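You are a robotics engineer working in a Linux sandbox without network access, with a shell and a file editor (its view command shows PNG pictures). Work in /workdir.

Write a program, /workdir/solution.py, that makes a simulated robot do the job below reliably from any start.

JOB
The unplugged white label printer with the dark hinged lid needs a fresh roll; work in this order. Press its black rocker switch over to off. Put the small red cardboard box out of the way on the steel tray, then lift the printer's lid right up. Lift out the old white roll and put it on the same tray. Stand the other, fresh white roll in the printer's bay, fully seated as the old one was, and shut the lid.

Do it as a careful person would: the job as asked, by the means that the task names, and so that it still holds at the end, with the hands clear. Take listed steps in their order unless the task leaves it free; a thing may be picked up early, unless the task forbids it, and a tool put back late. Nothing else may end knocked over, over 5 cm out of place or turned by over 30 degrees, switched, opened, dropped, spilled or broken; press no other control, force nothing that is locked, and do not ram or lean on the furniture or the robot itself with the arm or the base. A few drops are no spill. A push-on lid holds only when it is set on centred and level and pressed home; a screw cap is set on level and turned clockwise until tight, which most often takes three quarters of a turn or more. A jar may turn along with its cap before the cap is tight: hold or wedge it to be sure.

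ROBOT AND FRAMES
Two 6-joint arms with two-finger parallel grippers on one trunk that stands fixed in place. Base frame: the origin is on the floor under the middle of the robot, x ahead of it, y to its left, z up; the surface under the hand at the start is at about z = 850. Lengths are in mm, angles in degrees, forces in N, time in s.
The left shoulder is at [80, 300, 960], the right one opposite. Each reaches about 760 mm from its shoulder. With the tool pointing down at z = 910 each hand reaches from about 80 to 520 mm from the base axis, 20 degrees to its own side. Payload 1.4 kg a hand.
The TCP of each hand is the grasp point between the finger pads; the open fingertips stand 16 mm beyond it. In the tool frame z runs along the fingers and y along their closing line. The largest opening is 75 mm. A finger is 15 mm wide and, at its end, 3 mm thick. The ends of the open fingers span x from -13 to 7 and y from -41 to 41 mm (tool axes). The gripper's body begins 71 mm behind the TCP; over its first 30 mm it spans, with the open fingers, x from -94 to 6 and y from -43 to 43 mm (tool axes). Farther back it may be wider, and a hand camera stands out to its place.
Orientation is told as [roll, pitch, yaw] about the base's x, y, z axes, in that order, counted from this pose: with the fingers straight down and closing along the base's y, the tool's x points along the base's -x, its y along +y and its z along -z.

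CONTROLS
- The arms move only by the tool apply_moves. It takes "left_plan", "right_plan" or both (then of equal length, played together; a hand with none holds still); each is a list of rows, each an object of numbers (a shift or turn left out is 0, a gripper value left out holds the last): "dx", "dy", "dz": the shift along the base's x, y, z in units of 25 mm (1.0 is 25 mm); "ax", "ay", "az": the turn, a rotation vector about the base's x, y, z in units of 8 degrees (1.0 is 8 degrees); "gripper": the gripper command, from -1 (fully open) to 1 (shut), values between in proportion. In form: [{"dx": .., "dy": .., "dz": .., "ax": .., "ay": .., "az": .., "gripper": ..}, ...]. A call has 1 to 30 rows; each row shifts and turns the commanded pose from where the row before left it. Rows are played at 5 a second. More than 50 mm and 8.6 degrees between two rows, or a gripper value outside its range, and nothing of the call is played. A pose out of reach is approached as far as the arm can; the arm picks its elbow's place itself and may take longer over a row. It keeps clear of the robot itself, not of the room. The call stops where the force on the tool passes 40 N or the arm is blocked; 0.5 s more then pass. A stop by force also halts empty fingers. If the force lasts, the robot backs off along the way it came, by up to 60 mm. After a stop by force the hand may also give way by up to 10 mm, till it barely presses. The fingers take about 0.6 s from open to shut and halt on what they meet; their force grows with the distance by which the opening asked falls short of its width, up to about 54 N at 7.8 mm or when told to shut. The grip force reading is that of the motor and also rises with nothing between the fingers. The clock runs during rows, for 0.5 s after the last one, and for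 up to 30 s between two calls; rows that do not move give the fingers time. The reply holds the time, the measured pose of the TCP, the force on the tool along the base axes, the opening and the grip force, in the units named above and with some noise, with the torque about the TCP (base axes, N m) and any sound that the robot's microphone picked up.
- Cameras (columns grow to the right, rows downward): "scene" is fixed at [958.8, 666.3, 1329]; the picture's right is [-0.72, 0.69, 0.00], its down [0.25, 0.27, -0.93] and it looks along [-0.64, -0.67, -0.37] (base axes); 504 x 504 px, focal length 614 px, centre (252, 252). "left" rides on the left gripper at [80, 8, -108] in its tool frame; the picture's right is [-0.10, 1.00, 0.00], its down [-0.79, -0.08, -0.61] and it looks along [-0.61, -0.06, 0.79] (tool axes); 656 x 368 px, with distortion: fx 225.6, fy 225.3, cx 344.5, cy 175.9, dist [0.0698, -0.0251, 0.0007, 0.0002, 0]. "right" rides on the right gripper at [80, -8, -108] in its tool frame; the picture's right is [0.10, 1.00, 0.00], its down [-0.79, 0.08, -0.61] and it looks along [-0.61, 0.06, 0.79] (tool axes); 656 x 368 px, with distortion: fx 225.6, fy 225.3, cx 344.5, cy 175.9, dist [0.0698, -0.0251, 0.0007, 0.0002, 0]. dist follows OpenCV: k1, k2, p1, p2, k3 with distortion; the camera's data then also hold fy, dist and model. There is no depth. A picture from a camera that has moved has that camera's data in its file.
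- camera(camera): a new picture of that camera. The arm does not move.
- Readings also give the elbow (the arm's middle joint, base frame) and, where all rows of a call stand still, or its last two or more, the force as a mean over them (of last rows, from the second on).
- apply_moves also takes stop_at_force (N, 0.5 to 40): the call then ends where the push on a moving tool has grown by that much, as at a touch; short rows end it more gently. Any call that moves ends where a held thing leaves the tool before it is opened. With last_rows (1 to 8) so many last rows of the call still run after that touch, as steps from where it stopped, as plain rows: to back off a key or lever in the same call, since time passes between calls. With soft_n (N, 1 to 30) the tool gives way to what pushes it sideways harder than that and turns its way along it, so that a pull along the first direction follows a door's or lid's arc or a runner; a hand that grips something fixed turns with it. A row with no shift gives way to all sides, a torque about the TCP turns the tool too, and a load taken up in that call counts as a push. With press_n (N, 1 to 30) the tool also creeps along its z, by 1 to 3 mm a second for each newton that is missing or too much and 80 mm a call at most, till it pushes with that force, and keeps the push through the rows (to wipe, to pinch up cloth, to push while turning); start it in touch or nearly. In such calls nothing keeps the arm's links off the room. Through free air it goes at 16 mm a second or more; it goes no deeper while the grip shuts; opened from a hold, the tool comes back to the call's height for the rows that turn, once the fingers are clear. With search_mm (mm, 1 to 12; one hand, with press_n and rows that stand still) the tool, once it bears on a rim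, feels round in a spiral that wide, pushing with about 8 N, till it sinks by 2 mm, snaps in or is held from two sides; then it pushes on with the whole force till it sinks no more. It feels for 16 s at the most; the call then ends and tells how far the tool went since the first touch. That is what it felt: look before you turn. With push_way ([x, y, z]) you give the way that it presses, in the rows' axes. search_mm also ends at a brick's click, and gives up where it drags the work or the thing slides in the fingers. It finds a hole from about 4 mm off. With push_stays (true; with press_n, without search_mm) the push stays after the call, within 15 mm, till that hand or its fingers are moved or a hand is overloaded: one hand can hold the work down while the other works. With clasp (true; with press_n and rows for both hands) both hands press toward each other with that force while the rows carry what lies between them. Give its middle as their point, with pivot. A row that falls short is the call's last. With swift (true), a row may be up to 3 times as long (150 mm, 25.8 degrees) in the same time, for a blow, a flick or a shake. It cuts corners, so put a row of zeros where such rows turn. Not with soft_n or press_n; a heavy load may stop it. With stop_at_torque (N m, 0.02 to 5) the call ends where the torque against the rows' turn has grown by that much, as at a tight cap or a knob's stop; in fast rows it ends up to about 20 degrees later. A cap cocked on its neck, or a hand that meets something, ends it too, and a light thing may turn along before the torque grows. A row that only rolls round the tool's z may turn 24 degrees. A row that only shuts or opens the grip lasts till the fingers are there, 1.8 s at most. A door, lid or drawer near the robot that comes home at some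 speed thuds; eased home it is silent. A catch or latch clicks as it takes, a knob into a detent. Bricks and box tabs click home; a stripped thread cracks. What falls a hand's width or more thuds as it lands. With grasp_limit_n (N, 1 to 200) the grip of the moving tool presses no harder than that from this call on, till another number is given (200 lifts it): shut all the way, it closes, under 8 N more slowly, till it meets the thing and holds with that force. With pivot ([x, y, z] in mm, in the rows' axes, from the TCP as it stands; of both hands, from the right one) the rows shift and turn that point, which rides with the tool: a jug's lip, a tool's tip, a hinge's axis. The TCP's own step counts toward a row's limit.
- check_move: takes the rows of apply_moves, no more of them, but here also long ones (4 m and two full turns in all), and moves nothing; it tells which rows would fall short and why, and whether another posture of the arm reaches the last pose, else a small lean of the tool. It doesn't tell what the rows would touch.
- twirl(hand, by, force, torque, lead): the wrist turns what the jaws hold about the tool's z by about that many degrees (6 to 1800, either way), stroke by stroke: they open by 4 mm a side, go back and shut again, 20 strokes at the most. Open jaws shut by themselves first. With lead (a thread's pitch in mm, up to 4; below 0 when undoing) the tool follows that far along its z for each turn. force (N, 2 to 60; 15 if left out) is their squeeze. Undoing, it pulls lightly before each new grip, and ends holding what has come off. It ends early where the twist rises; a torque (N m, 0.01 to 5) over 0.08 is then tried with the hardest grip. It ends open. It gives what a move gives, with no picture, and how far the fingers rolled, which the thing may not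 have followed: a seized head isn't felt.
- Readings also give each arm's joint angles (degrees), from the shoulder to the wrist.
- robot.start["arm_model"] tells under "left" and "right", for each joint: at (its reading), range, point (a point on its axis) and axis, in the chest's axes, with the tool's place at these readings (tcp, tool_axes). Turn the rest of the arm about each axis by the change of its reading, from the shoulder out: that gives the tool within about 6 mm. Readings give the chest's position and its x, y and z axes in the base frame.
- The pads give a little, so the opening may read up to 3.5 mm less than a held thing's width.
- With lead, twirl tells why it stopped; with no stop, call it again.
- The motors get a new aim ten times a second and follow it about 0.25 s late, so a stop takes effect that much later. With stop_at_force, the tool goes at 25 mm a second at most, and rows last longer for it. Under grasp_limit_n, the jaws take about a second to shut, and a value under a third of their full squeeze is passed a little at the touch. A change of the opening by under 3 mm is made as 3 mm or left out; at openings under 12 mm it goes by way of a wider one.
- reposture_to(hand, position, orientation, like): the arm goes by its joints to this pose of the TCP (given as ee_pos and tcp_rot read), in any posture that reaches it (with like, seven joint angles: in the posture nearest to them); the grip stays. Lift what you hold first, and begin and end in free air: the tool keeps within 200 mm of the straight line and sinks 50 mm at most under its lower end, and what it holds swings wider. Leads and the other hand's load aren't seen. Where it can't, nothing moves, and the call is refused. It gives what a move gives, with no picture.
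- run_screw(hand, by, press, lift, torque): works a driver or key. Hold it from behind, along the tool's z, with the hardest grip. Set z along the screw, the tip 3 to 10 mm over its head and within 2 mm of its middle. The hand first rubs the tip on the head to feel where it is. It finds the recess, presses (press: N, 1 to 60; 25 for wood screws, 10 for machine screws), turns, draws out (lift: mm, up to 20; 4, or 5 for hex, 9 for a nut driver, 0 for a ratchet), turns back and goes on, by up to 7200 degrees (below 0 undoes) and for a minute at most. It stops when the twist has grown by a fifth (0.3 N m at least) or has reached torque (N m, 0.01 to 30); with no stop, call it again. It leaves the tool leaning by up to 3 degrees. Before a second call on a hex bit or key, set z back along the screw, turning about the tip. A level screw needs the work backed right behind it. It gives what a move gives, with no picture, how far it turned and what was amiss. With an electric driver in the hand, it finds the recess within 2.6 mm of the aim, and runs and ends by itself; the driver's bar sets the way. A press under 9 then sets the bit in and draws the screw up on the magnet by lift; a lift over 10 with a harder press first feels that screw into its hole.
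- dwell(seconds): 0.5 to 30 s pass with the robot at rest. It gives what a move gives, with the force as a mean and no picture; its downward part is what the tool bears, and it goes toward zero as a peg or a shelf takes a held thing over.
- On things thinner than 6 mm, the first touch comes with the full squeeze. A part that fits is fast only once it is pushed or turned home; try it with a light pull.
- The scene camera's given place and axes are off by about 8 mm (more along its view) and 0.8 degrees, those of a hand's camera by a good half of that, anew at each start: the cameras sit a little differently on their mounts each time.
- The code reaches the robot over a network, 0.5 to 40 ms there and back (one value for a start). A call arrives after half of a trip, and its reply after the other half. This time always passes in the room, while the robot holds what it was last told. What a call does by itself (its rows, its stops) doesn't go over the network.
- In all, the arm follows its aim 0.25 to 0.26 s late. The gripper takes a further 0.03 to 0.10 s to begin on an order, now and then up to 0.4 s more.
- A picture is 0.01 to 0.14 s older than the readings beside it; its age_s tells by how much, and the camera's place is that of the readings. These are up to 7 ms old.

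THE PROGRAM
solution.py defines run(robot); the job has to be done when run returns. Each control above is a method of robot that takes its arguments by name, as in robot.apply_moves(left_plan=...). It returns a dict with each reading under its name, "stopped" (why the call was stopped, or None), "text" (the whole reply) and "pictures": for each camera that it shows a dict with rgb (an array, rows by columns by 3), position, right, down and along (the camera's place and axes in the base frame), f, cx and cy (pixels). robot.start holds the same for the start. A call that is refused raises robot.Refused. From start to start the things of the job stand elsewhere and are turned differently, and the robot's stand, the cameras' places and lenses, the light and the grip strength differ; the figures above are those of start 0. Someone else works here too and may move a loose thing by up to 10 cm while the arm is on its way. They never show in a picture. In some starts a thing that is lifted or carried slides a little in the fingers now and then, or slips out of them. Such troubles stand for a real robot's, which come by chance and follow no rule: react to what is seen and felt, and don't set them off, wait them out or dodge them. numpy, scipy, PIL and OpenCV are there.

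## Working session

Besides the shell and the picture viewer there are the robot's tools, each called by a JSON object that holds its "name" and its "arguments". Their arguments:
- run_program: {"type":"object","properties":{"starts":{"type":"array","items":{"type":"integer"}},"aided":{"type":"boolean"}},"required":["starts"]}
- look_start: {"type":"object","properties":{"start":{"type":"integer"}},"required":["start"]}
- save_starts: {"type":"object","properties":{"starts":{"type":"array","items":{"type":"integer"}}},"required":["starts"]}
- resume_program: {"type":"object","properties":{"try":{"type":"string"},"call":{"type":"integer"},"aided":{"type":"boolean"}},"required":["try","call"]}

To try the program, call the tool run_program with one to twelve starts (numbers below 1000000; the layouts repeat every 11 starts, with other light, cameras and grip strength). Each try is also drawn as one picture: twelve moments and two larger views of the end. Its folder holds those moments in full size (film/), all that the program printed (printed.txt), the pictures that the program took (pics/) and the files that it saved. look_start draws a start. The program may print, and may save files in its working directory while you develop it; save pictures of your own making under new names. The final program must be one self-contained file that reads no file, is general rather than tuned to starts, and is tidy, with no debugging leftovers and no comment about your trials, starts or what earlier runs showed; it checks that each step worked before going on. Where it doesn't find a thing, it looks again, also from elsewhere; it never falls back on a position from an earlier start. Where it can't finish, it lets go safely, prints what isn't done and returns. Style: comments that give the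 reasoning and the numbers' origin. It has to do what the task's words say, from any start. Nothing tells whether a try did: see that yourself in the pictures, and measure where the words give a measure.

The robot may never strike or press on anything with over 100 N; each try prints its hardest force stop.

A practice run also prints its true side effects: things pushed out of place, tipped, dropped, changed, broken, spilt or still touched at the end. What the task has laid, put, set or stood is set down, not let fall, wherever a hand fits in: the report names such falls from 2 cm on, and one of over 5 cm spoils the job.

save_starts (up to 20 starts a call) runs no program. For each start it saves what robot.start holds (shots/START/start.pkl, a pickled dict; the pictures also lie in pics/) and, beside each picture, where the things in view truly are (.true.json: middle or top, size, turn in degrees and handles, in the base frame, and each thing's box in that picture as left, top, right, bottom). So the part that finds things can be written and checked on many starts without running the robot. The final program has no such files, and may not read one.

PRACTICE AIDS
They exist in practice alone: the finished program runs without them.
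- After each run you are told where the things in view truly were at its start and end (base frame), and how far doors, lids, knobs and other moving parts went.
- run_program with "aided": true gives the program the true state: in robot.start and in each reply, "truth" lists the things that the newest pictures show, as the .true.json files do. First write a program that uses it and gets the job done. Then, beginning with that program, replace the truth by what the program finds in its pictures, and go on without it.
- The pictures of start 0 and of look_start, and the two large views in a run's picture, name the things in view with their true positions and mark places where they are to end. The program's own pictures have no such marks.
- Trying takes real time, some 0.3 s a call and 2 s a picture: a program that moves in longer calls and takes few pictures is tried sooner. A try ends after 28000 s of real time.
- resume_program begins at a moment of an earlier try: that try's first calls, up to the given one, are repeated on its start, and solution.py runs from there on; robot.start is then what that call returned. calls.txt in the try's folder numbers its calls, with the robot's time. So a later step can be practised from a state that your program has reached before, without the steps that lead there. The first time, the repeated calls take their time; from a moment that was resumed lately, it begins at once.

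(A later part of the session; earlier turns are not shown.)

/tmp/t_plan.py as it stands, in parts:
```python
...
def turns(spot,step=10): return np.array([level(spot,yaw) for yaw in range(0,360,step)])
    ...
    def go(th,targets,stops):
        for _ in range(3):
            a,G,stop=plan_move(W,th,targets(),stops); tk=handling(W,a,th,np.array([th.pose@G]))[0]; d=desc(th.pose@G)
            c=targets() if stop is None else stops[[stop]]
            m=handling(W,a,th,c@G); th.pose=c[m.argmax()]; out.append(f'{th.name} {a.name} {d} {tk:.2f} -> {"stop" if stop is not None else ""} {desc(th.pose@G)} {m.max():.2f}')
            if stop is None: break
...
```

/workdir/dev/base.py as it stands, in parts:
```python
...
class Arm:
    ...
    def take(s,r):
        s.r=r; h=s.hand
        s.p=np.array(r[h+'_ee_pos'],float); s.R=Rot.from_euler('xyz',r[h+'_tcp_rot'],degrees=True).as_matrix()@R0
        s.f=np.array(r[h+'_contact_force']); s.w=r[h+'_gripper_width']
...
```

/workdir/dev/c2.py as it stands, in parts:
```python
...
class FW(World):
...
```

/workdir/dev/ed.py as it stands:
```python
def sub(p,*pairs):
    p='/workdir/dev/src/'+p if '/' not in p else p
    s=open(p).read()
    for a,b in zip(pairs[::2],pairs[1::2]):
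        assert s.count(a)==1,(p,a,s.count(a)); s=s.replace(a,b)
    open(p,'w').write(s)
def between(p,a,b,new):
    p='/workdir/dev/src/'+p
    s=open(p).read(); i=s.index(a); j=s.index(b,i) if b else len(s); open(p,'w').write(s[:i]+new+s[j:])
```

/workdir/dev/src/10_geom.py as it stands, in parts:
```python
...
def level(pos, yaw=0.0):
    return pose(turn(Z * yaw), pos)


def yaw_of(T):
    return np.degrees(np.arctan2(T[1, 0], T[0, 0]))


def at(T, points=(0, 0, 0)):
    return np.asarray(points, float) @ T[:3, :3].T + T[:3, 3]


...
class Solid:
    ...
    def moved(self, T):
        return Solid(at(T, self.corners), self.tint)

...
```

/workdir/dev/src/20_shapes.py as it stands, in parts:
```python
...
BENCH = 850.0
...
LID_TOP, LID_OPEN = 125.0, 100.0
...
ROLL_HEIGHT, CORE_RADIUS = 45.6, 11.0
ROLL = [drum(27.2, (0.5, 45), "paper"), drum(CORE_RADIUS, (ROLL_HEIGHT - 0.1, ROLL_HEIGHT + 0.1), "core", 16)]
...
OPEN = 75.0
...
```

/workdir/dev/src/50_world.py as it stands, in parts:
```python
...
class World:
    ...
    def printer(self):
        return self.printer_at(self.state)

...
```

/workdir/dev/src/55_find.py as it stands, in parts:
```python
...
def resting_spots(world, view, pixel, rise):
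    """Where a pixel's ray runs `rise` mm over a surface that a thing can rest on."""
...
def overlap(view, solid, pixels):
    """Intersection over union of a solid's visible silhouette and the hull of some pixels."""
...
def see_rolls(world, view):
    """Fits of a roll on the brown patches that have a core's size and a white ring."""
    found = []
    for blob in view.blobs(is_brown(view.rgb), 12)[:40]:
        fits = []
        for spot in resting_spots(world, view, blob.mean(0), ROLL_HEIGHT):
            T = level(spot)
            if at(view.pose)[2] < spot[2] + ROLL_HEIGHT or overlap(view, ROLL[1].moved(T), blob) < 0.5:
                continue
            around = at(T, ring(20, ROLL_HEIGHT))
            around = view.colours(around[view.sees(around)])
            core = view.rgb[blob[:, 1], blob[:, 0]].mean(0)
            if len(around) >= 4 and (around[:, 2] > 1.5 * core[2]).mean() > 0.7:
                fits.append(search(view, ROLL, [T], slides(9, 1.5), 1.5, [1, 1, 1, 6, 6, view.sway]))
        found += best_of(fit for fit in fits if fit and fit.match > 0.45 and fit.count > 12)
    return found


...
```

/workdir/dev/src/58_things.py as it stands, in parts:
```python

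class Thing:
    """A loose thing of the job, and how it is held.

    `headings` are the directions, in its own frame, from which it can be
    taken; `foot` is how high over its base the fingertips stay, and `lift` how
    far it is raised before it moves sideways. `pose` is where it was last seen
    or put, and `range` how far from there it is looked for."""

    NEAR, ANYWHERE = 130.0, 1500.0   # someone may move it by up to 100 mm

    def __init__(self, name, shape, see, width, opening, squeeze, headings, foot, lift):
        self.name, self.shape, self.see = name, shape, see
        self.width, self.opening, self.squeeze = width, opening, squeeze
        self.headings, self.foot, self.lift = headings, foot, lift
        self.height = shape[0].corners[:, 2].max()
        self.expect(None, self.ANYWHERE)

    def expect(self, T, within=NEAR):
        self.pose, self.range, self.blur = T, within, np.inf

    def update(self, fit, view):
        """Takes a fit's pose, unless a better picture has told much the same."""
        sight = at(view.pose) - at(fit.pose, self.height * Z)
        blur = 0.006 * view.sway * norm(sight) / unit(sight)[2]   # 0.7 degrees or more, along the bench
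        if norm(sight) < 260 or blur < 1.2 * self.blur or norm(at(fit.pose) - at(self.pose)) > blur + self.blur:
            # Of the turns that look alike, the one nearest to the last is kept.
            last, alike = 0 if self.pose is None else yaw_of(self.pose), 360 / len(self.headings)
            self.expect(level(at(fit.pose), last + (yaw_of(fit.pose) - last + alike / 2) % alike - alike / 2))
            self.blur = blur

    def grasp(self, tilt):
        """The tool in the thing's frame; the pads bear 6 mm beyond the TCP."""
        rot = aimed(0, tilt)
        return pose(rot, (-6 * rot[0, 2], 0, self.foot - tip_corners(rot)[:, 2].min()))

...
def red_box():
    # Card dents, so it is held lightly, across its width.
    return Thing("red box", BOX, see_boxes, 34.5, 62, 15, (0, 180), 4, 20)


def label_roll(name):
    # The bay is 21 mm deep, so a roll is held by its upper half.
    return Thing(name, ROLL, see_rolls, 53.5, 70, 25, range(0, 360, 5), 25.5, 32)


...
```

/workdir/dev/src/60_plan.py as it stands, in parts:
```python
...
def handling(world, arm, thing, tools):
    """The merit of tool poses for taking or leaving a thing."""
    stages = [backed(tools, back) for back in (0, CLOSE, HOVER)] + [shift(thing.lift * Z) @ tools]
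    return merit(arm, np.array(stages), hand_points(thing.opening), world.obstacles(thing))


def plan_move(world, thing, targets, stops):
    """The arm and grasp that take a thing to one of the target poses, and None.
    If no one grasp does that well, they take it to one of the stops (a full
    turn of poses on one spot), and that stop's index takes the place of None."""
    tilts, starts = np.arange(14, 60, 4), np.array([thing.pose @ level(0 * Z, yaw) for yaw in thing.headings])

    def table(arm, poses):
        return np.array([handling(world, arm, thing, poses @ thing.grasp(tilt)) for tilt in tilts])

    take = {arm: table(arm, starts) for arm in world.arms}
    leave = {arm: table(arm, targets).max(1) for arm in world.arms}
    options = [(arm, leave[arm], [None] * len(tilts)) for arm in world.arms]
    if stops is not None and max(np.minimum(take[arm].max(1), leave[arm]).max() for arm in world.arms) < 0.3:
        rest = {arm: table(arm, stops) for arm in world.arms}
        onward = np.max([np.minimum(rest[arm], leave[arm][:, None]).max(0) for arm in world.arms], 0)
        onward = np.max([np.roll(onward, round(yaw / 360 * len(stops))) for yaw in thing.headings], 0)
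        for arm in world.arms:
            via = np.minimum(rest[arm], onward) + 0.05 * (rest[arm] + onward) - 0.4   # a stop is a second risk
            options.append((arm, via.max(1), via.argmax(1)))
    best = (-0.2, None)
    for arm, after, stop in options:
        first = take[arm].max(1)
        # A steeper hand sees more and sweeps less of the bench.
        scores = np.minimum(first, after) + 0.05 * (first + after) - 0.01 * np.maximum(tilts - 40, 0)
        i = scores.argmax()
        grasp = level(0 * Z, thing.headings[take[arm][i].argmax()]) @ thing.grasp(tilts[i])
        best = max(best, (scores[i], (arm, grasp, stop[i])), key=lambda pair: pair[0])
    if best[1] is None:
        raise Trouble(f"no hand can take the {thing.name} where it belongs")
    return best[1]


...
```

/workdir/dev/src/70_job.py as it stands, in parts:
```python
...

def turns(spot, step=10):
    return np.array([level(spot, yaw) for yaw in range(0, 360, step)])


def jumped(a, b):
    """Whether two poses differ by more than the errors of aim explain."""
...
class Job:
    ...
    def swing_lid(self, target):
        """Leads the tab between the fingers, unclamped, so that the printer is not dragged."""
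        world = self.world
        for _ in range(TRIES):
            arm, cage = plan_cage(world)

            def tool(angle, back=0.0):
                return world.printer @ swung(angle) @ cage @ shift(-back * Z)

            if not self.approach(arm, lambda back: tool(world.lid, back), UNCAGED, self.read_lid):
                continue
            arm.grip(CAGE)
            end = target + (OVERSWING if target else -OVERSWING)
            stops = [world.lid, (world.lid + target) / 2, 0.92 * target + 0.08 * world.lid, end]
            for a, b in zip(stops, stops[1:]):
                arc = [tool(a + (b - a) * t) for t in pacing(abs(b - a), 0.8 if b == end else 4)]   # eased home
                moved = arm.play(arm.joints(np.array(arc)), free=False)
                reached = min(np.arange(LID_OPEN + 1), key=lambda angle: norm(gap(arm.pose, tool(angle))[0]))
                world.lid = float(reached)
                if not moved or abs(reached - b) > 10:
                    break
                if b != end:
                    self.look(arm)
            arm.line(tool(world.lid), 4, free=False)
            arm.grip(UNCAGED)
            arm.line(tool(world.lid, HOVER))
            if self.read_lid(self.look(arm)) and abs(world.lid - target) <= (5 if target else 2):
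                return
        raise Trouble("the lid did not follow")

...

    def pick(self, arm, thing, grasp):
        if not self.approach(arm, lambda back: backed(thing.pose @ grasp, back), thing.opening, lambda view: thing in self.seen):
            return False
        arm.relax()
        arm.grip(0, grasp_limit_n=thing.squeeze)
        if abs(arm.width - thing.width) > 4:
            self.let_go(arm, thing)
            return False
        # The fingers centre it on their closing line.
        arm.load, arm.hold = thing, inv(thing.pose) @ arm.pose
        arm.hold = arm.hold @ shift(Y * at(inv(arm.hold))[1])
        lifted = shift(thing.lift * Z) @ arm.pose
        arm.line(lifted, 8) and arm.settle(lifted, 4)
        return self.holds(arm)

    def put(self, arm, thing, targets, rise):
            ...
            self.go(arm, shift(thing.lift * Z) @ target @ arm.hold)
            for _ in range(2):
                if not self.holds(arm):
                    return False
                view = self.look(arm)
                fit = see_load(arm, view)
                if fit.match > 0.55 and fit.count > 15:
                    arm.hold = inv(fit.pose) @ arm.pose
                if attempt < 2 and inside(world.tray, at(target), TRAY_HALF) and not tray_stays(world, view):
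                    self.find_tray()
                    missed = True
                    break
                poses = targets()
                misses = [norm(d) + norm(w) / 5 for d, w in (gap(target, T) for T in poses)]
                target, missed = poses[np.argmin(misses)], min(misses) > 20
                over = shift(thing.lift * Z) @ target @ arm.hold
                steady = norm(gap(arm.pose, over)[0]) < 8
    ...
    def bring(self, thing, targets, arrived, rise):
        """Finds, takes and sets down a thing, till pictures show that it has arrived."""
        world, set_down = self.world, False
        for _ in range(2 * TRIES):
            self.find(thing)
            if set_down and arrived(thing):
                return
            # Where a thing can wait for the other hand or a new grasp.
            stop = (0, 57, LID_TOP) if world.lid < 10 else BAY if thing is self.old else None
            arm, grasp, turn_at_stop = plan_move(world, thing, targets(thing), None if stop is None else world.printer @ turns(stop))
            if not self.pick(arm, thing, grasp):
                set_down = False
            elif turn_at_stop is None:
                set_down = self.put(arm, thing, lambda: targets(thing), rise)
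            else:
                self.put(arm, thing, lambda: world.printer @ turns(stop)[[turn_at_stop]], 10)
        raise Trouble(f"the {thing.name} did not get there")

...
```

{"name": "run_program", "arguments": {"starts": [0,1,2,4]}}

```text
start 0: the program ran to its end; ended at 285 s after 162 calls; force stops 0; side effects: none; picture: runs/010_start0/film.png
truly, at the start (base frame, mm): label printer power switch middle [562.0, -127.0, 888.0], turned to 7.0 degrees (shut -7.0, open 7.0); spare parts box middle [513.0, 5.0, 984.0], turned 111.0 degrees; steel tray middle [501.0, 279.0, 862.0], turned -175.0 degrees; label printer lid middle [520.0, 13.0, 959.0], turned to -0.0 degrees (shut 0.0, open 100.0); label roll middle [515.0, -196.0, 873.0], turned -174.0 degrees; label roll bay top [520.0, 15.0, 909.0], turned 0.0 degrees; label printer print key middle [528.0, -133.0, 882.0], slid to -0.0 (shut 0.0, open 3.0); label printer middle [520.0, -40.0, 890.0], turned 0.0 degrees; label printer cord middle [544.0, 108.0, 890.0]; green-capped vial middle [706.0, -328.0, 869.0], turned -99.0 degrees; yellow-capped vial middle [706.0, -356.0, 869.0], turned -86.0 degrees; red vial rack middle [720.0, -300.0, 858.0], turned -90.0 degrees; label drawer middle [674.0, -240.0, 721.0], slid to 0.0 (shut 0.0, open 458.0); crimp-top vial middle [706.0, -128.0, 869.0], turned -90.0 degrees; white-capped microtube middle [706.0, -478.0, 873.0], turned -103.0 degrees; crimp-top vial middle [706.0, -100.0, 869.0], turned -90.0 degrees
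truly, at the end (base frame, mm): label printer power switch middle [562.0, -127.0, 888.0], turned to -7.0 degrees (shut -7.0, open 7.0); spare parts box middle [488.0, 352.0, 861.0], turned -174.0 degrees; steel tray middle [501.0, 279.0, 862.0], turned -175.0 degrees; label printer lid middle [520.0, 13.0, 959.0], turned to -0.0 degrees (shut 0.0, open 100.0); label roll middle [475.0, 233.0, 875.0], turned 141.0 degrees; label roll bay top [520.0, 15.0, 909.0], turned 0.0 degrees; label printer print key middle [528.0, -133.0, 882.0], slid to -0.0 (shut 0.0, open 3.0); label printer cord middle [544.0, 108.0, 890.0]; label printer middle [520.0, -40.0, 890.0], turned 0.0 degrees; label printer plug middle [620.0, 110.0, 872.0], turned -89.0 degrees; green-capped vial middle [706.0, -300.0, 869.0], turned -94.0 degrees; green-capped vial middle [706.0, -272.0, 869.0], turned -81.0 degrees; green-capped vial middle [706.0, -328.0, 869.0], turned -99.0 degrees; green-capped vial middle [706.0, -244.0, 869.0], turned -105.0 degrees; yellow-capped vial middle [706.0, -356.0, 869.0], turned -86.0 degrees; red vial rack middle [720.0, -300.0, 858.0], turned -90.0 degrees
truly, parts that move: label printer power switch turns from -7 (shut) to 7 (open) degrees: 7 at the start, -7 to 7 on the way, -7 at the end; label printer lid turns from 0 (shut) to 100 (open) degrees: -0 at the start, -0 to 100 on the way, -0 at the end; label printer print key slides from 0 (shut) to 3 (open) mm: -0 at the start, -0 to -0 on the way, -0 at the end; label drawer slides from 0 (shut) to 458 (open) mm: 0 at the start, 0 to 0 on the way, 0 at the end; vial drawer slides from 0 (shut) to 458 (open) mm: 0 at the start, 0 to 0 on the way, 0 at the end; filter drawer slides from 0 (shut) to 458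 (open) mm: 0 at the start, 0 to 0 on the way, 0 at the end; analytical balance tare button slides from 0 (shut) to 2 (open) mm: -0 at the start, -0 to -0 on the way, -0 at the end
Done: the printer is off and shut, with the fresh roll in it.

start 1: the program ran to its end; ended at 306 s after 168 calls; force stops 0; side effects: none; picture: runs/010_start1/film.png
truly, at the start (base frame, mm): label printer power switch middle [512.0, -177.0, 888.0], turned to 7.0 degrees (shut -7.0, open 7.0); spare parts box middle [469.0, -27.0, 984.0], turned 59.0 degrees; steel tray middle [476.0, 253.0, 862.0], turned -15.0 degrees; label printer lid middle [470.0, -37.0, 959.0], turned to -0.0 degrees (shut 0.0, open 100.0); label roll middle [582.0, -305.0, 873.0], turned -97.0 degrees; label roll bay top [470.0, -35.0, 909.0], turned 0.0 degrees; label printer print key middle [478.0, -183.0, 882.0], slid to -0.0 (shut 0.0, open 3.0); label printer middle [470.0, -90.0, 890.0], turned 0.0 degrees; green-capped vial middle [656.0, -294.0, 869.0], turned -105.0 degrees; green-capped vial middle [656.0, -322.0, 869.0], turned -81.0 degrees; green-capped vial middle [656.0, -350.0, 869.0], turned -94.0 degrees; red vial rack middle [670.0, -350.0, 858.0], turned -90.0 degrees; label drawer middle [624.0, -290.0, 721.0], slid to 0.0 (shut 0.0, open 458.0); crimp-top vial middle [656.0, -178.0, 869.0], turned -90.0 degrees; yellow-capped vial middle [684.0, -294.0, 869.0], turned -92.0 degrees; yellow-capped vial middle [684.0, -322.0, 869.0], turned -100.0 degrees
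truly, at the end (base frame, mm): label printer power switch middle [512.0, -177.0, 888.0], turned to -7.0 degrees (shut -7.0, open 7.0); spare parts box middle [456.0, 186.0, 861.0], turned 46.0 degrees; steel tray middle [476.0, 253.0, 862.0], turned -15.0 degrees; label printer lid middle [470.0, -37.0, 959.0], turned to -0.0 degrees (shut 0.0, open 100.0); label roll middle [452.0, 335.0, 875.0], turned -7.0 degrees; label roll bay top [470.0, -35.0, 909.0], turned 0.0 degrees; label printer print key middle [478.0, -183.0, 882.0], slid to -0.0 (shut 0.0, open 3.0); label printer middle [470.0, -90.0, 890.0], turned 0.0 degrees; label printer cord middle [494.0, 59.0, 890.0]; green-capped vial middle [656.0, -294.0, 869.0], turned -105.0 degrees; green-capped vial middle [656.0, -322.0, 869.0], turned -81.0 degrees; green-capped vial middle [656.0, -350.0, 869.0], turned -94.0 degrees; green-capped vial middle [656.0, -378.0, 869.0], turned -99.0 degrees; tablet dish middle [655.0, 330.0, 857.0], turned -90.0 degrees; label printer plug middle [570.0, 60.0, 872.0], turned -89.0 degrees; yellow-capped vial middle [656.0, -406.0, 869.0], turned -86.0 degrees
truly, parts that move: label printer power switch turns from -7 (shut) to 7 (open) degrees: 7 at the start, -7 to 7 on the way, -7 at the end; label printer lid turns from 0 (shut) to 100 (open) degrees: -0 at the start, -0 to 100 on the way, -0 at the end; label printer print key slides from 0 (shut) to 3 (open) mm: -0 at the start, -0 to -0 on the way, -0 at the end; label drawer slides from 0 (shut) to 458 (open) mm: 0 at the start, 0 to 0 on the way, 0 at the end; vial drawer slides from 0 (shut) to 458 (open) mm: 0 at the start, 0 to 0 on the way, 0 at the end; filter drawer slides from 0 (shut) to 458 (open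) mm: 0 at the start, 0 to 0 on the way, 0 at the end
Done: the printer is off and shut, with the fresh roll in it.

start 2: the program ran to its end; ended at 257 s after 142 calls; force stops 0; side effects: none; picture: runs/010_start2/film.png
truly, at the start (base frame, mm): label printer power switch middle [562.0, -227.0, 888.0], turned to 7.0 degrees (shut -7.0, open 7.0); spare parts box middle [504.0, -96.0, 984.0], turned 23.0 degrees; steel tray middle [468.0, 160.0, 862.0], turned 179.0 degrees; label printer lid middle [520.0, -87.0, 959.0], turned to -0.0 degrees (shut 0.0, open 100.0); label roll middle [593.0, -299.0, 873.0], turned 176.0 degrees; label roll bay top [520.0, -85.0, 909.0], turned 0.0 degrees; label printer print key middle [528.0, -233.0, 882.0], slid to -0.0 (shut 0.0, open 3.0); label printer middle [520.0, -140.0, 890.0], turned 0.0 degrees; tablet middle [698.0, 292.0, 857.0], turned 53.0 degrees; tablet middle [698.0, 266.0, 857.0], turned -46.0 degrees; tablet dish middle [705.0, 280.0, 857.0], turned -90.0 degrees; crimp-top vial middle [706.0, -228.0, 869.0], turned -90.0 degrees; tablet middle [712.0, 279.0, 857.0], turned 36.0 degrees; label drawer middle [674.0, -340.0, 721.0], slid to 0.0 (shut 0.0, open 458.0); crimp-top vial middle [706.0, -200.0, 869.0], turned -90.0 degrees; label printer cord middle [544.0, 8.0, 890.0]
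truly, at the end (base frame, mm): label printer power switch middle [562.0, -227.0, 888.0], turned to -7.0 degrees (shut -7.0, open 7.0); spare parts box middle [429.0, 91.0, 861.0], turned 47.0 degrees; steel tray middle [468.0, 160.0, 862.0], turned 179.0 degrees; label printer lid middle [520.0, -87.0, 959.0], turned to -0.0 degrees (shut 0.0, open 100.0); label roll middle [431.0, 203.0, 875.0], turned -79.0 degrees; label roll middle [521.0, -86.0, 932.0], turned -153.0 degrees; label roll bay top [520.0, -85.0, 909.0], turned 0.0 degrees; label printer print key middle [528.0, -233.0, 882.0], slid to -0.0 (shut 0.0, open 3.0); label printer middle [520.0, -140.0, 890.0], turned 0.0 degrees; label printer cord middle [544.0, 8.0, 890.0]; tablet middle [698.0, 292.0, 857.0], turned 53.0 degrees; tablet middle [698.0, 266.0, 857.0], turned -46.0 degrees; green-capped vial middle [706.0, -344.0, 869.0], turned -105.0 degrees; tablet dish middle [705.0, 280.0, 857.0], turned -90.0 degrees; crimp-top vial middle [706.0, -228.0, 869.0], turned -90.0 degrees; green-capped vial middle [706.0, -372.0, 869.0], turned -81.0 degrees
truly, parts that move: label printer power switch turns from -7 (shut) to 7 (open) degrees: 7 at the start, -7 to 7 on the way, -7 at the end; label printer lid turns from 0 (shut) to 100 (open) degrees: -0 at the start, -0 to 100 on the way, -0 at the end; label printer print key slides from 0 (shut) to 3 (open) mm: -0 at the start, -0 to -0 on the way, -0 at the end; label drawer slides from 0 (shut) to 458 (open) mm: 0 at the start, 0 to 0 on the way, 0 at the end; vial drawer slides from 0 (shut) to 458 (open) mm: 0 at the start, 0 to 0 on the way, 0 at the end
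Done: the printer is off and shut, with the fresh roll in it.

start 4: the program ran to its end; ended at 49 s after 26 calls; force stops 0; side effects: none; picture: runs/010_start4/film.png
truly, at the start (base frame, mm): label printer power switch middle [562.0, -227.0, 888.0], turned to 7.0 degrees (shut -7.0, open 7.0); spare parts box middle [543.0, -100.0, 984.0], turned -106.0 degrees; steel tray middle [520.0, 180.0, 862.0], turned 0.0 degrees; label printer lid middle [520.0, -87.0, 959.0], turned to -0.0 degrees (shut 0.0, open 100.0); label roll middle [577.0, -334.0, 873.0], turned 75.0 degrees; label roll bay top [520.0, -85.0, 909.0], turned 0.0 degrees; label printer print key middle [528.0, -233.0, 882.0], slid to -0.0 (shut 0.0, open 3.0); label printer middle [520.0, -140.0, 890.0], turned 0.0 degrees; tablet middle [698.0, 292.0, 857.0], turned 53.0 degrees; tablet middle [698.0, 266.0, 857.0], turned -46.0 degrees; tablet dish middle [705.0, 280.0, 857.0], turned -90.0 degrees; green-capped vial middle [706.0, -344.0, 869.0], turned -105.0 degrees; tablet middle [712.0, 279.0, 857.0], turned 36.0 degrees; crimp-top vial middle [706.0, -228.0, 869.0], turned -90.0 degrees; label drawer middle [674.0, -340.0, 721.0], slid to 0.0 (shut 0.0, open 458.0); crimp-top vial middle [706.0, -200.0, 869.0], turned -90.0 degrees
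truly, at the end (base frame, mm): label printer power switch middle [562.0, -227.0, 888.0], turned to -7.0 degrees (shut -7.0, open 7.0); spare parts box middle [543.0, -100.0, 984.0], turned -106.0 degrees; steel tray middle [520.0, 180.0, 862.0], turned 0.0 degrees; label printer lid middle [520.0, -87.0, 959.0], turned to -0.0 degrees (shut 0.0, open 100.0); label roll middle [577.0, -334.0, 873.0], turned 75.0 degrees; label roll bay top [520.0, -85.0, 909.0], turned 0.0 degrees; label printer print key middle [528.0, -233.0, 882.0], slid to -0.0 (shut 0.0, open 3.0); label printer middle [520.0, -140.0, 890.0], turned 0.0 degrees; label printer cord middle [544.0, 9.0, 889.0]; tablet middle [698.0, 292.0, 857.0], turned 53.0 degrees; tablet middle [698.0, 266.0, 857.0], turned -46.0 degrees; green-capped vial middle [706.0, -344.0, 869.0], turned -105.0 degrees; tablet dish middle [705.0, 280.0, 857.0], turned -90.0 degrees; green-capped vial middle [706.0, -372.0, 869.0], turned -81.0 degrees; crimp-top vial middle [706.0, -228.0, 869.0], turned -90.0 degrees; tablet middle [712.0, 279.0, 857.0], turned 36.0 degrees
truly, parts that move: label printer power switch turns from -7 (shut) to 7 (open) degrees: 7 at the start, -7 to 7 on the way, -7 at the end; label printer lid turns from 0 (shut) to 100 (open) degrees: -0 at the start, -0 to -0 on the way, -0 at the end; label printer print key slides from 0 (shut) to 3 (open) mm: -0 at the start, -0 to -0 on the way, -0 at the end; label drawer slides from 0 (shut) to 458 (open) mm: 0 at the start, 0 to 0 on the way, 0 at the end
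Stopped: no hand can take the red box where it belongs. Not done: put the box on the tray; lift the lid; put the old roll on the tray; stand the fresh roll in the bay; shut the lid; clear the hands.
```

```bash
cd /workdir; tail -8 runs/010_start4/trace.txt | cut -c1-190; cat > dev/sm.sh <<'EOF'
#!/bin/bash
# summary of the notable lines of traces
for d in "$@"; do echo "--- $d"; grep -E "lower|reply|False|plan|  lid|rocker|  load|  tray|approach - " /workdir/runs/$d/trace.txt | cut -c1-${W:-140}; done
EOF
chmod +x dev/sm.sh; dev/sm.sh 010_start0 010_start1 010_start2; grep -B8 -A3 "lower right" runs/010_start0/trace.txt | cut -c1-150
```

```text
[19] == switch_off None
[20] travel right [ 350. -300. 1030.] h0 t15 r0 err [-1.7  0.6  1.2] t 35.5
[21] look 7 right lookouts A [-0.   0.4  0.5] P [ 516.8 -134.8    0.5] fresh roll [ 575.6 -330.4  851.2]
[22] look 8 scene lookouts A  P [ 516.6 -135.     0.4] fresh roll [ 575.6 -330.4  851.2]
[23] look 9 left lookouts A [-1.7  0.7  0.4] P [ 516.9 -135.5    0.4]
[24] travel left [ 430.  190. 1060.] h0 t25 r0 err [ 2.3  1.2 -0.3] t 39.9
[25] look 10 left lookouts A [-2.1  1.9 -1.6] P [ 517.4 -137.     0.4] red box [542.5 -99.2 973.8] 77 old roll [ 479.  -101.7  974.1]
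[26] travel left [ 350.  300. 1030.] h0 t15 r0 err [-0.3 -1.2 -0.6] t 49.3
--- 010_start0
[7]   tray 1.28 [500. 284. 850.] 6
[17]   reply right None ['heard: click'] w 0.0 F [ 1.1 -2.   4. ] [ 558.4 -131.2  911.2] h50 t35 r60
[19]   rocker -6.448362234884433
[21] plan red box left [503.4   8.  995.8] h-65 t46 r0 None
[25] look 9 left approach - [0. 0. 0.] P [515.  -40.6  -0. ] red box [513.    2.2 971.9] -69 fresh roll [ 508.2 -196.4  849.6]
[28] look 10 left approach - [0. 0. 0.] P [515.  -40.6  -0. ] red box [513.5   0.4 971.4] -69
[38]   load 1.0 50 [-1.4 -0.4 -0.7] [-0.8 -1.   0.8]
[42]   tray 1.34 [496. 280. 850.] 6
[44]   load 1.0 50 [-0.1  0.2 -0. ] [-0.   0.1  0.3]
[48]   tray 1.34 [496. 280. 850.] 6
[50]   load 1.0 52 [ 0.4  0.2 -1. ] [ 0.4 -1.6  0. ]
[60] lower left -4.2 [ 1.6  0.2 -2.9] [-1.5 -0.1 -1.9]
[67]   lid 1.0 0.68
[70]   lid 1.0 0.49
[85]   lid 99.0 0.62
[87] plan old roll left [506.4  10.7 951.1] h6 t42 r0 None
[99]   load 0.61 51 [-0.5  0.2  1.1] [-0.  -0.1  0. ]
[109] lower left 1.3 [ 6.3 -0.2  3.1] [-1.7  0.7 -1.1]
[114] plan fresh roll right [ 504.6 -197.3  891.2] h14 t38 r-0 None
[128]   load 0.84 62 [-1.1  0.   0.7] [ 0.2 -0.2  0. ]
[138] lower right 2.4 [-0.8 -0.4  2.9] [-1.6 -0.8 -1.2]
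[144] look 39 left approach - [0. 0. 0.] P [516.3 -41.3  -0.2]
[146] look 40 left approach - [0. 0. 0.] P [516.3 -41.3  -0.2] fresh roll [520.4  10.7 909.5]
[146]   lid 99.0 0.89
[148] look 41 left approach - [0. 0. 0.] P [516.3 -41.3  -0.2] fresh roll [519.1  12.5 910. ]
[148]   lid 99.0 0.88
[157]   reply left None ['heard: thud'] w 13.0 F [-1.4  3.   2.5] [496.5 -45.5 950.1] h21 t82 r94
[161]   lid 1.0 0.7
--- 010_start1
[7]   tray 1.74 [476. 256. 850.] 165
[20]   reply right None ['heard: click'] w 0.0 F [ 2.2 -1.8  4.3] [ 516.4 -182.2  910.1] h60 t40 r60
[22]   rocker -5.9389408076064125
[24] plan red box right [469.8 -27.7 995. ] h58 t46 r0 None
[28] look 9 right approach - [0. 0. 0.] P [471.8 -88.9   0. ] red box [471.2 -26.8 976.8] 58
[39]   load 0.99 49 [0.9 0.5 0.2] [ 0.7 -1.1 -0.4]
[47] lower right 4.5 [1.5 2.1 6. ] [ 4.   5.3 -0.2]
[58]   lid 1.0 0.67
[61]   lid 1.0 0.61
[73]   lid 101.0 0.74
[75] plan old roll left [470.6 -37.2 951.7] h13 t50 r0 None
[96]   load 0.75 59 [-1.2 -0.3  0.5] [-0.1  1.7 -0. ]
[107] lower left -0.0 [1.1 0.2 2.1] [ 1.8 -0.2 -0.8]
[112] plan fresh roll right [ 582.1 -306.9  893.3] h-0 t34 r0 None
[119] look 31 right approach - [0. 0. 0.] P [476.4 -91.3  -0.2] fresh roll [ 587.3 -310.   853.9]
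[127]   load 0.95 71 [ 0.2  0.2 -2. ] [ 1.1 -1.9  0.1]
[130]   load 0.9 68 [0.1 0.  0.4] [ 0.5 -0.7  0. ]
[140] lower right 2.3 [2.5 1.8 4.8] [-2.8 -2.6 -2.4]
[146] look 35 left approach - [0. 0. 0.] P [476.6 -91.1  -0.2]
[148] look 36 left approach - [0. 0. 0.] P [476.6 -91.1  -0.2]
[148]   lid 99.0 0.63
[151] look 37 left approach - [0. 0. 0.] P [476.6 -91.1  -0.2]
[151]   lid 100.0 0.75
[163]   reply left None ['heard: thud'] w 14.0 F [-1.2  2.9  2.2] [457.4 -94.7 948.4] h11 t81 r94
[167]   lid 1.0 0.65
--- 010_start2
[7]   tray 1.11 [472. 160. 850.] 177
[16]   reply right None ['heard: click'] w 0.0 F [ 2.9 -2.5  4.4] [ 570.7 -231.7  908.7] h50 t40 r45
[18]   rocker -6.3067794137317295
[21] plan red box right [504.5 -88.6 993.4] h18 t30 r0 None
[33]   load 1.0 51 [ 0.6  0.6 -0.2] [ 0.5 -0.6 -0.1]
[42] lower right 2.9 [1.9 2.3 3.6] [-1.8 -2.1 -0.6]
[49]   lid 1.0 0.78
[52]   lid 1.0 0.68
[63]   lid 100.0 0.7
[63] plan old roll right [517.9 -93.9 950. ] h25 t54 r0 None
[78]   load 0.76 46 [1.7 1.2 0.4] [-0.5 -0.2  0. ]
[89] lower right 3.5 [ 0.1 -0.5  3.8] [-1.5 -1.1 -2. ]
[94] plan fresh roll right [ 599.  -301.5  892.9] h0 t34 r0 None
[108]   load 0.99 78 [-0.  -0.1 -2.5] [ 0.8 -1.3  0.1]
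[120] lower right 1.8 [ 0.4 -0.2  2.3] [ 2.4  1.5 -0.3]
[125] look 31 right approach - [0. 0. 0.] P [ 528.1 -141.     0.1] fresh roll [529.3 -85.6 909.8]
[127] look 32 right approach - [0. 0. 0.] P [ 528.1 -141.     0.1] fresh roll [530.6 -89.3 909.2]
[127]   lid 99.0 0.73
[129] look 33 right approach - [0. 0. 0.] P [ 528.1 -141.     0.1] fresh roll [532.9 -89.6 909.3]
[129]   lid 100.0 0.74
[137]   reply right None ['heard: thud'] w 15.4 F [0.1 0.8 2.1] [ 510.6 -147.1  947.3] h26 t83 r94
[141]   lid 0.0 0.76
[130] settle right [-2.6 -1.3  1.2] -> [ 1.4 -0.2  0.4] 130
[131]      step [-1.3 -0.1 -3.3] [6.1 3.2 1. ]
[132]      step [-0.7 -0.3 -1.8] [5.  5.1 0.7]
[133]      step [-0.7 -0.1 -1.2] [4.3 3.3 0.5]
[134]      step [0.9 1.  1. ] [5.1 4.9 1.3]
[135]      step [1.  1.  3.7] [4.1 3.7 2.3]
[136]      step [1.7 1.3 6.4] [-1.3  0.1  1.7]
[137]      step [-0.6 -0.  -0.1] [-7.6 -4.9 -2.8]
[138] lower right 2.4 [-0.8 -0.4  2.9] [-1.6 -0.8 -1.2]
[139] grip right 70 69.9 [1.6 1.1 0.1]
[141] look 38 right let_go A [-0.8  0.9 -0.9] P [516.3 -41.3  -0.2] fresh roll [517.9  15.6 909.9] old roll [476.  230.7 851.8]
[141] == put True
```

```bash
cd /workdir/dev; python - <<'EOF'
from ed import *
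sub('55_find.py','''        for spot in resting_spots(world, view, blob.mean(0), ROLL_HEIGHT):
            T = level(spot)
            if at(view.pose)[2] < spot[2] + ROLL_HEIGHT or overlap(view, ROLL[1].moved(T), blob) < 0.5:
''','''        for spot in resting_spots(world, view, blob.mean(0), ROLL_HEIGHT):
            T = level(spot)
            # What seems to stand on the lid is the old roll, seen through it.
            if not spot[2] < min(BENCH + LID_TOP - 5, at(view.pose)[2] - ROLL_HEIGHT) or overlap(view, ROLL[1].moved(T), blob) < 0.5:
''')
sub('58_things.py','''    def grasp(self, tilt):
''','''    def alike(self, T):
        """The poses in which it is the same as at pose T."""
        return np.array([T @ level(0 * Z, yaw) for yaw in self.headings])

    def grasp(self, tilt):
''')
sub('60_plan.py','np.array([thing.pose @ level(0 * Z, yaw) for yaw in thing.headings])','thing.alike(thing.pose)')
sub('70_job.py','lambda: world.printer @ turns(stop)[[turn_at_stop]]','lambda: thing.alike(world.printer @ turns(stop)[turn_at_stop])','attempt < 2 and','attempt == 0 and','0.8 if b == end else 4)]   # eased home','1.2 if b == end else 4)]')
EOF
sed -i 's/else stops\[\[stop\]\]/else th.alike(stops[stop])/' /tmp/t_plan.py
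cat > t_map.py <<'EOF'
from c2 import *
class A(Arm):
    def __init__(s,name): s.name=name; s.side=1 if name=='left' else -1; s.error=np.zeros(12); s.load=None
if __name__=='__main__':
  for px in (470,520,570):
    for py in (-40,-90,-140):
        W=FW(level((px,py,850))); W.arms=[A('left'),A('right')]; box=red_box(); W.things=[box]; row=[]
        for yaw in range(0,180,10):
            box.pose=W.printer@level((12,50,125),yaw)
            row.append(max(handling(W,a,box,box.alike(box.pose)@box.grasp(t)).max() for a in W.arms for t in range(14,72,4)))
        print(px,py,np.array(row))
EOF
python t_map.py
```

```text
470 -40 [1.  1.  1.1 1.1 1.1 1.1 1.  1.  1.  1.  1.  1.  1.  1.1 1.1 1.1 1.1 1. ]
470 -90 [1.  1.1 1.1 1.1 1.1 1.1 1.  1.  1.  1.  1.  1.  1.1 1.1 1.1 1.1 1.1 1. ]
470 -140 [1.  1.1 1.1 1.1 1.1 1.1 1.  1.  1.  1.  1.  1.  1.1 1.1 1.1 1.1 1.  1. ]
520 -40 [ 1.   1.   1.1  1.1  1.1  1.1  1.   1.   1.  -0.3  1.   1.   1.   1.1  1.1  1.1  1.1  1. ]
520 -90 [ 1.   1.1  1.1  1.1  1.1  1.1  1.   1.   1.  -0.2  1.   1.   1.   1.1  1.1  1.1  1.1  1. ]
520 -140 [ 1.   1.1  1.1  1.1  1.1  1.   1.   1.   1.  -0.4  1.   1.   1.   1.   1.   1.   1.   1. ]
570 -40 [ 1.   1.   1.   1.   1.   1.   1.   1.  -0.1 -2.  -0.1  1.   1.   1.   1.   1.1  1.   1. ]
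570 -90 [ 1.   1.1  1.1  1.1  1.1  1.   1.   1.  -0.1 -2.  -0.1  1.   1.   1.   1.   1.   1.   1. ]
570 -140 [ 1.   1.1  1.1  1.1  1.1  1.   1.   1.  -1.1 -2.1 -0.5  0.8  1.   1.   1.   1.   1.   1. ]
```

```bash
cd /workdir/dev; python - <<'EOF'
from ed import *
between('58_things.py','class Thing:','    def expect(','''class Thing:
    """A loose thing of the job, and how it is held.

    It looks the same after a turn by `symmetry`. The fingers open by `spare`
    beyond its width and stay `foot` over its base; it is raised by `lift`
    before it moves sideways. `pose` is where it was last seen or put, and
    `range` how far from there it is looked for."""

    NEAR, ANYWHERE = 130.0, 1500.0   # someone may move it by up to 100 mm

    def __init__(self, name, shape, see, symmetry, spare, squeeze, foot, lift):
        self.name, self.shape, self.see, self.symmetry = name, shape, see, symmetry
        self.spare, self.squeeze, self.foot, self.lift = spare, squeeze, foot, lift
        self.height, self.width = shape[0].corners[:, 2].max(), self.across(Y)
        self.expect(None, self.ANYWHERE)

    def across(self, direction):
        return np.ptp(self.shape[0].corners @ direction)

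    @property
    def opening(self):
        return min(self.width + self.spare, OPEN)

''')
sub('58_things.py','''0 if self.pose is None else yaw_of(self.pose), 360 / len(self.headings)''','0 if self.pose is None else yaw_of(self.pose), self.symmetry',
'for yaw in self.headings])','for yaw in range(0, 360, self.symmetry)])',
'see_boxes, 34.5, 62, 15, (0, 180), 4, 20)','see_boxes, symmetry=180, spare=27, squeeze=15, foot=4, lift=20)',
'see_rolls, 53.5, 70, 25, range(0, 360, 5), 25.5, 32)','see_rolls, symmetry=5, spare=16, squeeze=25, foot=25.5, lift=32)',
'so it is held lightly, across its width.','so it is held lightly.')
sub('60_plan.py','''    tilts, starts = np.arange(14, 60, 4), thing.alike(thing.pose)
''','''    tilts, sides = np.arange(14, 67, 4), turns(0 * Z, min(thing.symmetry, 90))
    # A grasp with under 5 mm a side to spare is the last resort.
    at_most = np.array([2 if thing.across(side[:3, 1]) < OPEN - 10 else 0.05 for side in sides])
''','take = {arm: table(arm, starts) for','take = {arm: np.minimum(table(arm, thing.pose @ sides), at_most) + 0.01 * table(arm, thing.pose @ sides) for',
'for yaw in thing.headings], 0)','for yaw in range(0, 360, thing.symmetry)], 0)',
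'level(0 * Z, thing.headings[take[arm][i].argmax()]) @','sides[take[arm][i].argmax()] @')
sub('60_plan.py','''    take = {arm: np.minimum(table(arm, thing.pose @ sides), at_most) + 0.01 * table(arm, thing.pose @ sides) for arm in world.arms}
''','''    take = {arm: table(arm, thing.pose @ sides) - tight for arm in world.arms}
''','at_most = np.array([2 if thing.across(side[:3, 1]) < OPEN - 10 else 0.05 for side in sides])','tight = np.array([thing.across(side[:3, 1]) > OPEN - 10 for side in sides]) * 0.9')
sub('70_job.py','''def turns(spot, step=10):
    return np.array([level(spot, yaw) for yaw in range(0, 360, step)])


''','','''    def pick(self, arm, thing, grasp):
''','''    def pick(self, arm, thing, grasp):
        thing.width = thing.across(grasp[:3, 1])
''')
sub('10_geom.py','def yaw_of(','''def turns(spot, step=10):
    return np.array([level(spot, yaw) for yaw in range(0, 360, step)])


def yaw_of(''')
EOF
./mk.sh dbg.py; python /tmp/t_plan.py | grep -E "box|old" | paste -sd' ' | sed 's/  */ /g; s/\(old [^>]*> [^r]*r[^ ]* [^ ]*\)/\1\n/g'
```

```text
 red box left h-69 t46 r0 1.03 -> h5 t46 r0 1.08 old left h10 t46 r-0 1.02 -> h-5 t46 r0 1.11
 red box right h59 t46 r0 1.04 -> h45 t46 r-0 1.08 old left h10 t46 r-0 1.01 -> h5 t46 r-0 1.11
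 red box right h23 t30 r0 1.07 -> h49 t30 r-0 1.09 old right h25 t50 r-0 1.05 -> h44 t50 r-0 1.10
 red box left h-41 t46 r0 1.06 -> h-7 t46 r0 1.08 old left h10 t54 r-0 1.01 -> h3 t54 r0 1.12
 red box right h74 t50 r-0 0.58 -> h30 t50 r-0 0.84 old right h25 t58 r-0 1.04 -> h45 t58 r0 0.85
 red box right h33 t34 r0 1.07 -> h45 t34 r0 1.08 old left h5 t58 r0 0.51 -> h0 t58 r-0 1.05
 red box left h-46 t50 r0 0.37 -> h-12 t50 r0 0.84 old left h5 t58 r0 0.52 -> h-47 t58 r0 1.01
 red box right h73 t46 r0 1.03 -> h79 t46 r0 0.97 old left h10 t42 r-0 1.02 -> h-1 t42 r-0 1.12
 red box right h66 t38 r-0 1.04 -> stop h10 t38 r-0 1.04 red box left h10 t42 r-0 1.02 -> h-6 t42 r-0 1.09 old left h10 t42 r-0 1.02 -> h4 t42 r-0 1.12
 red box left h-71 t54 r-0 0.77 -> stop h-40 t54 r-0 1.05 red box left h-40 t46 r-0 1.06 -> h0 t46 r0 1.09 old right h30 t50 r0 1.05 -> h30 t50 r0 1.06
 red box right h82 t66 r-0 0.91 -> stop h0 t66 r0 1.02 red box left h0 t46 r0 1.03 -> h-9 t46 r0 1.09 old left h10 t46 r-0 1.02 -> h11 t46 r-0 1.11
```

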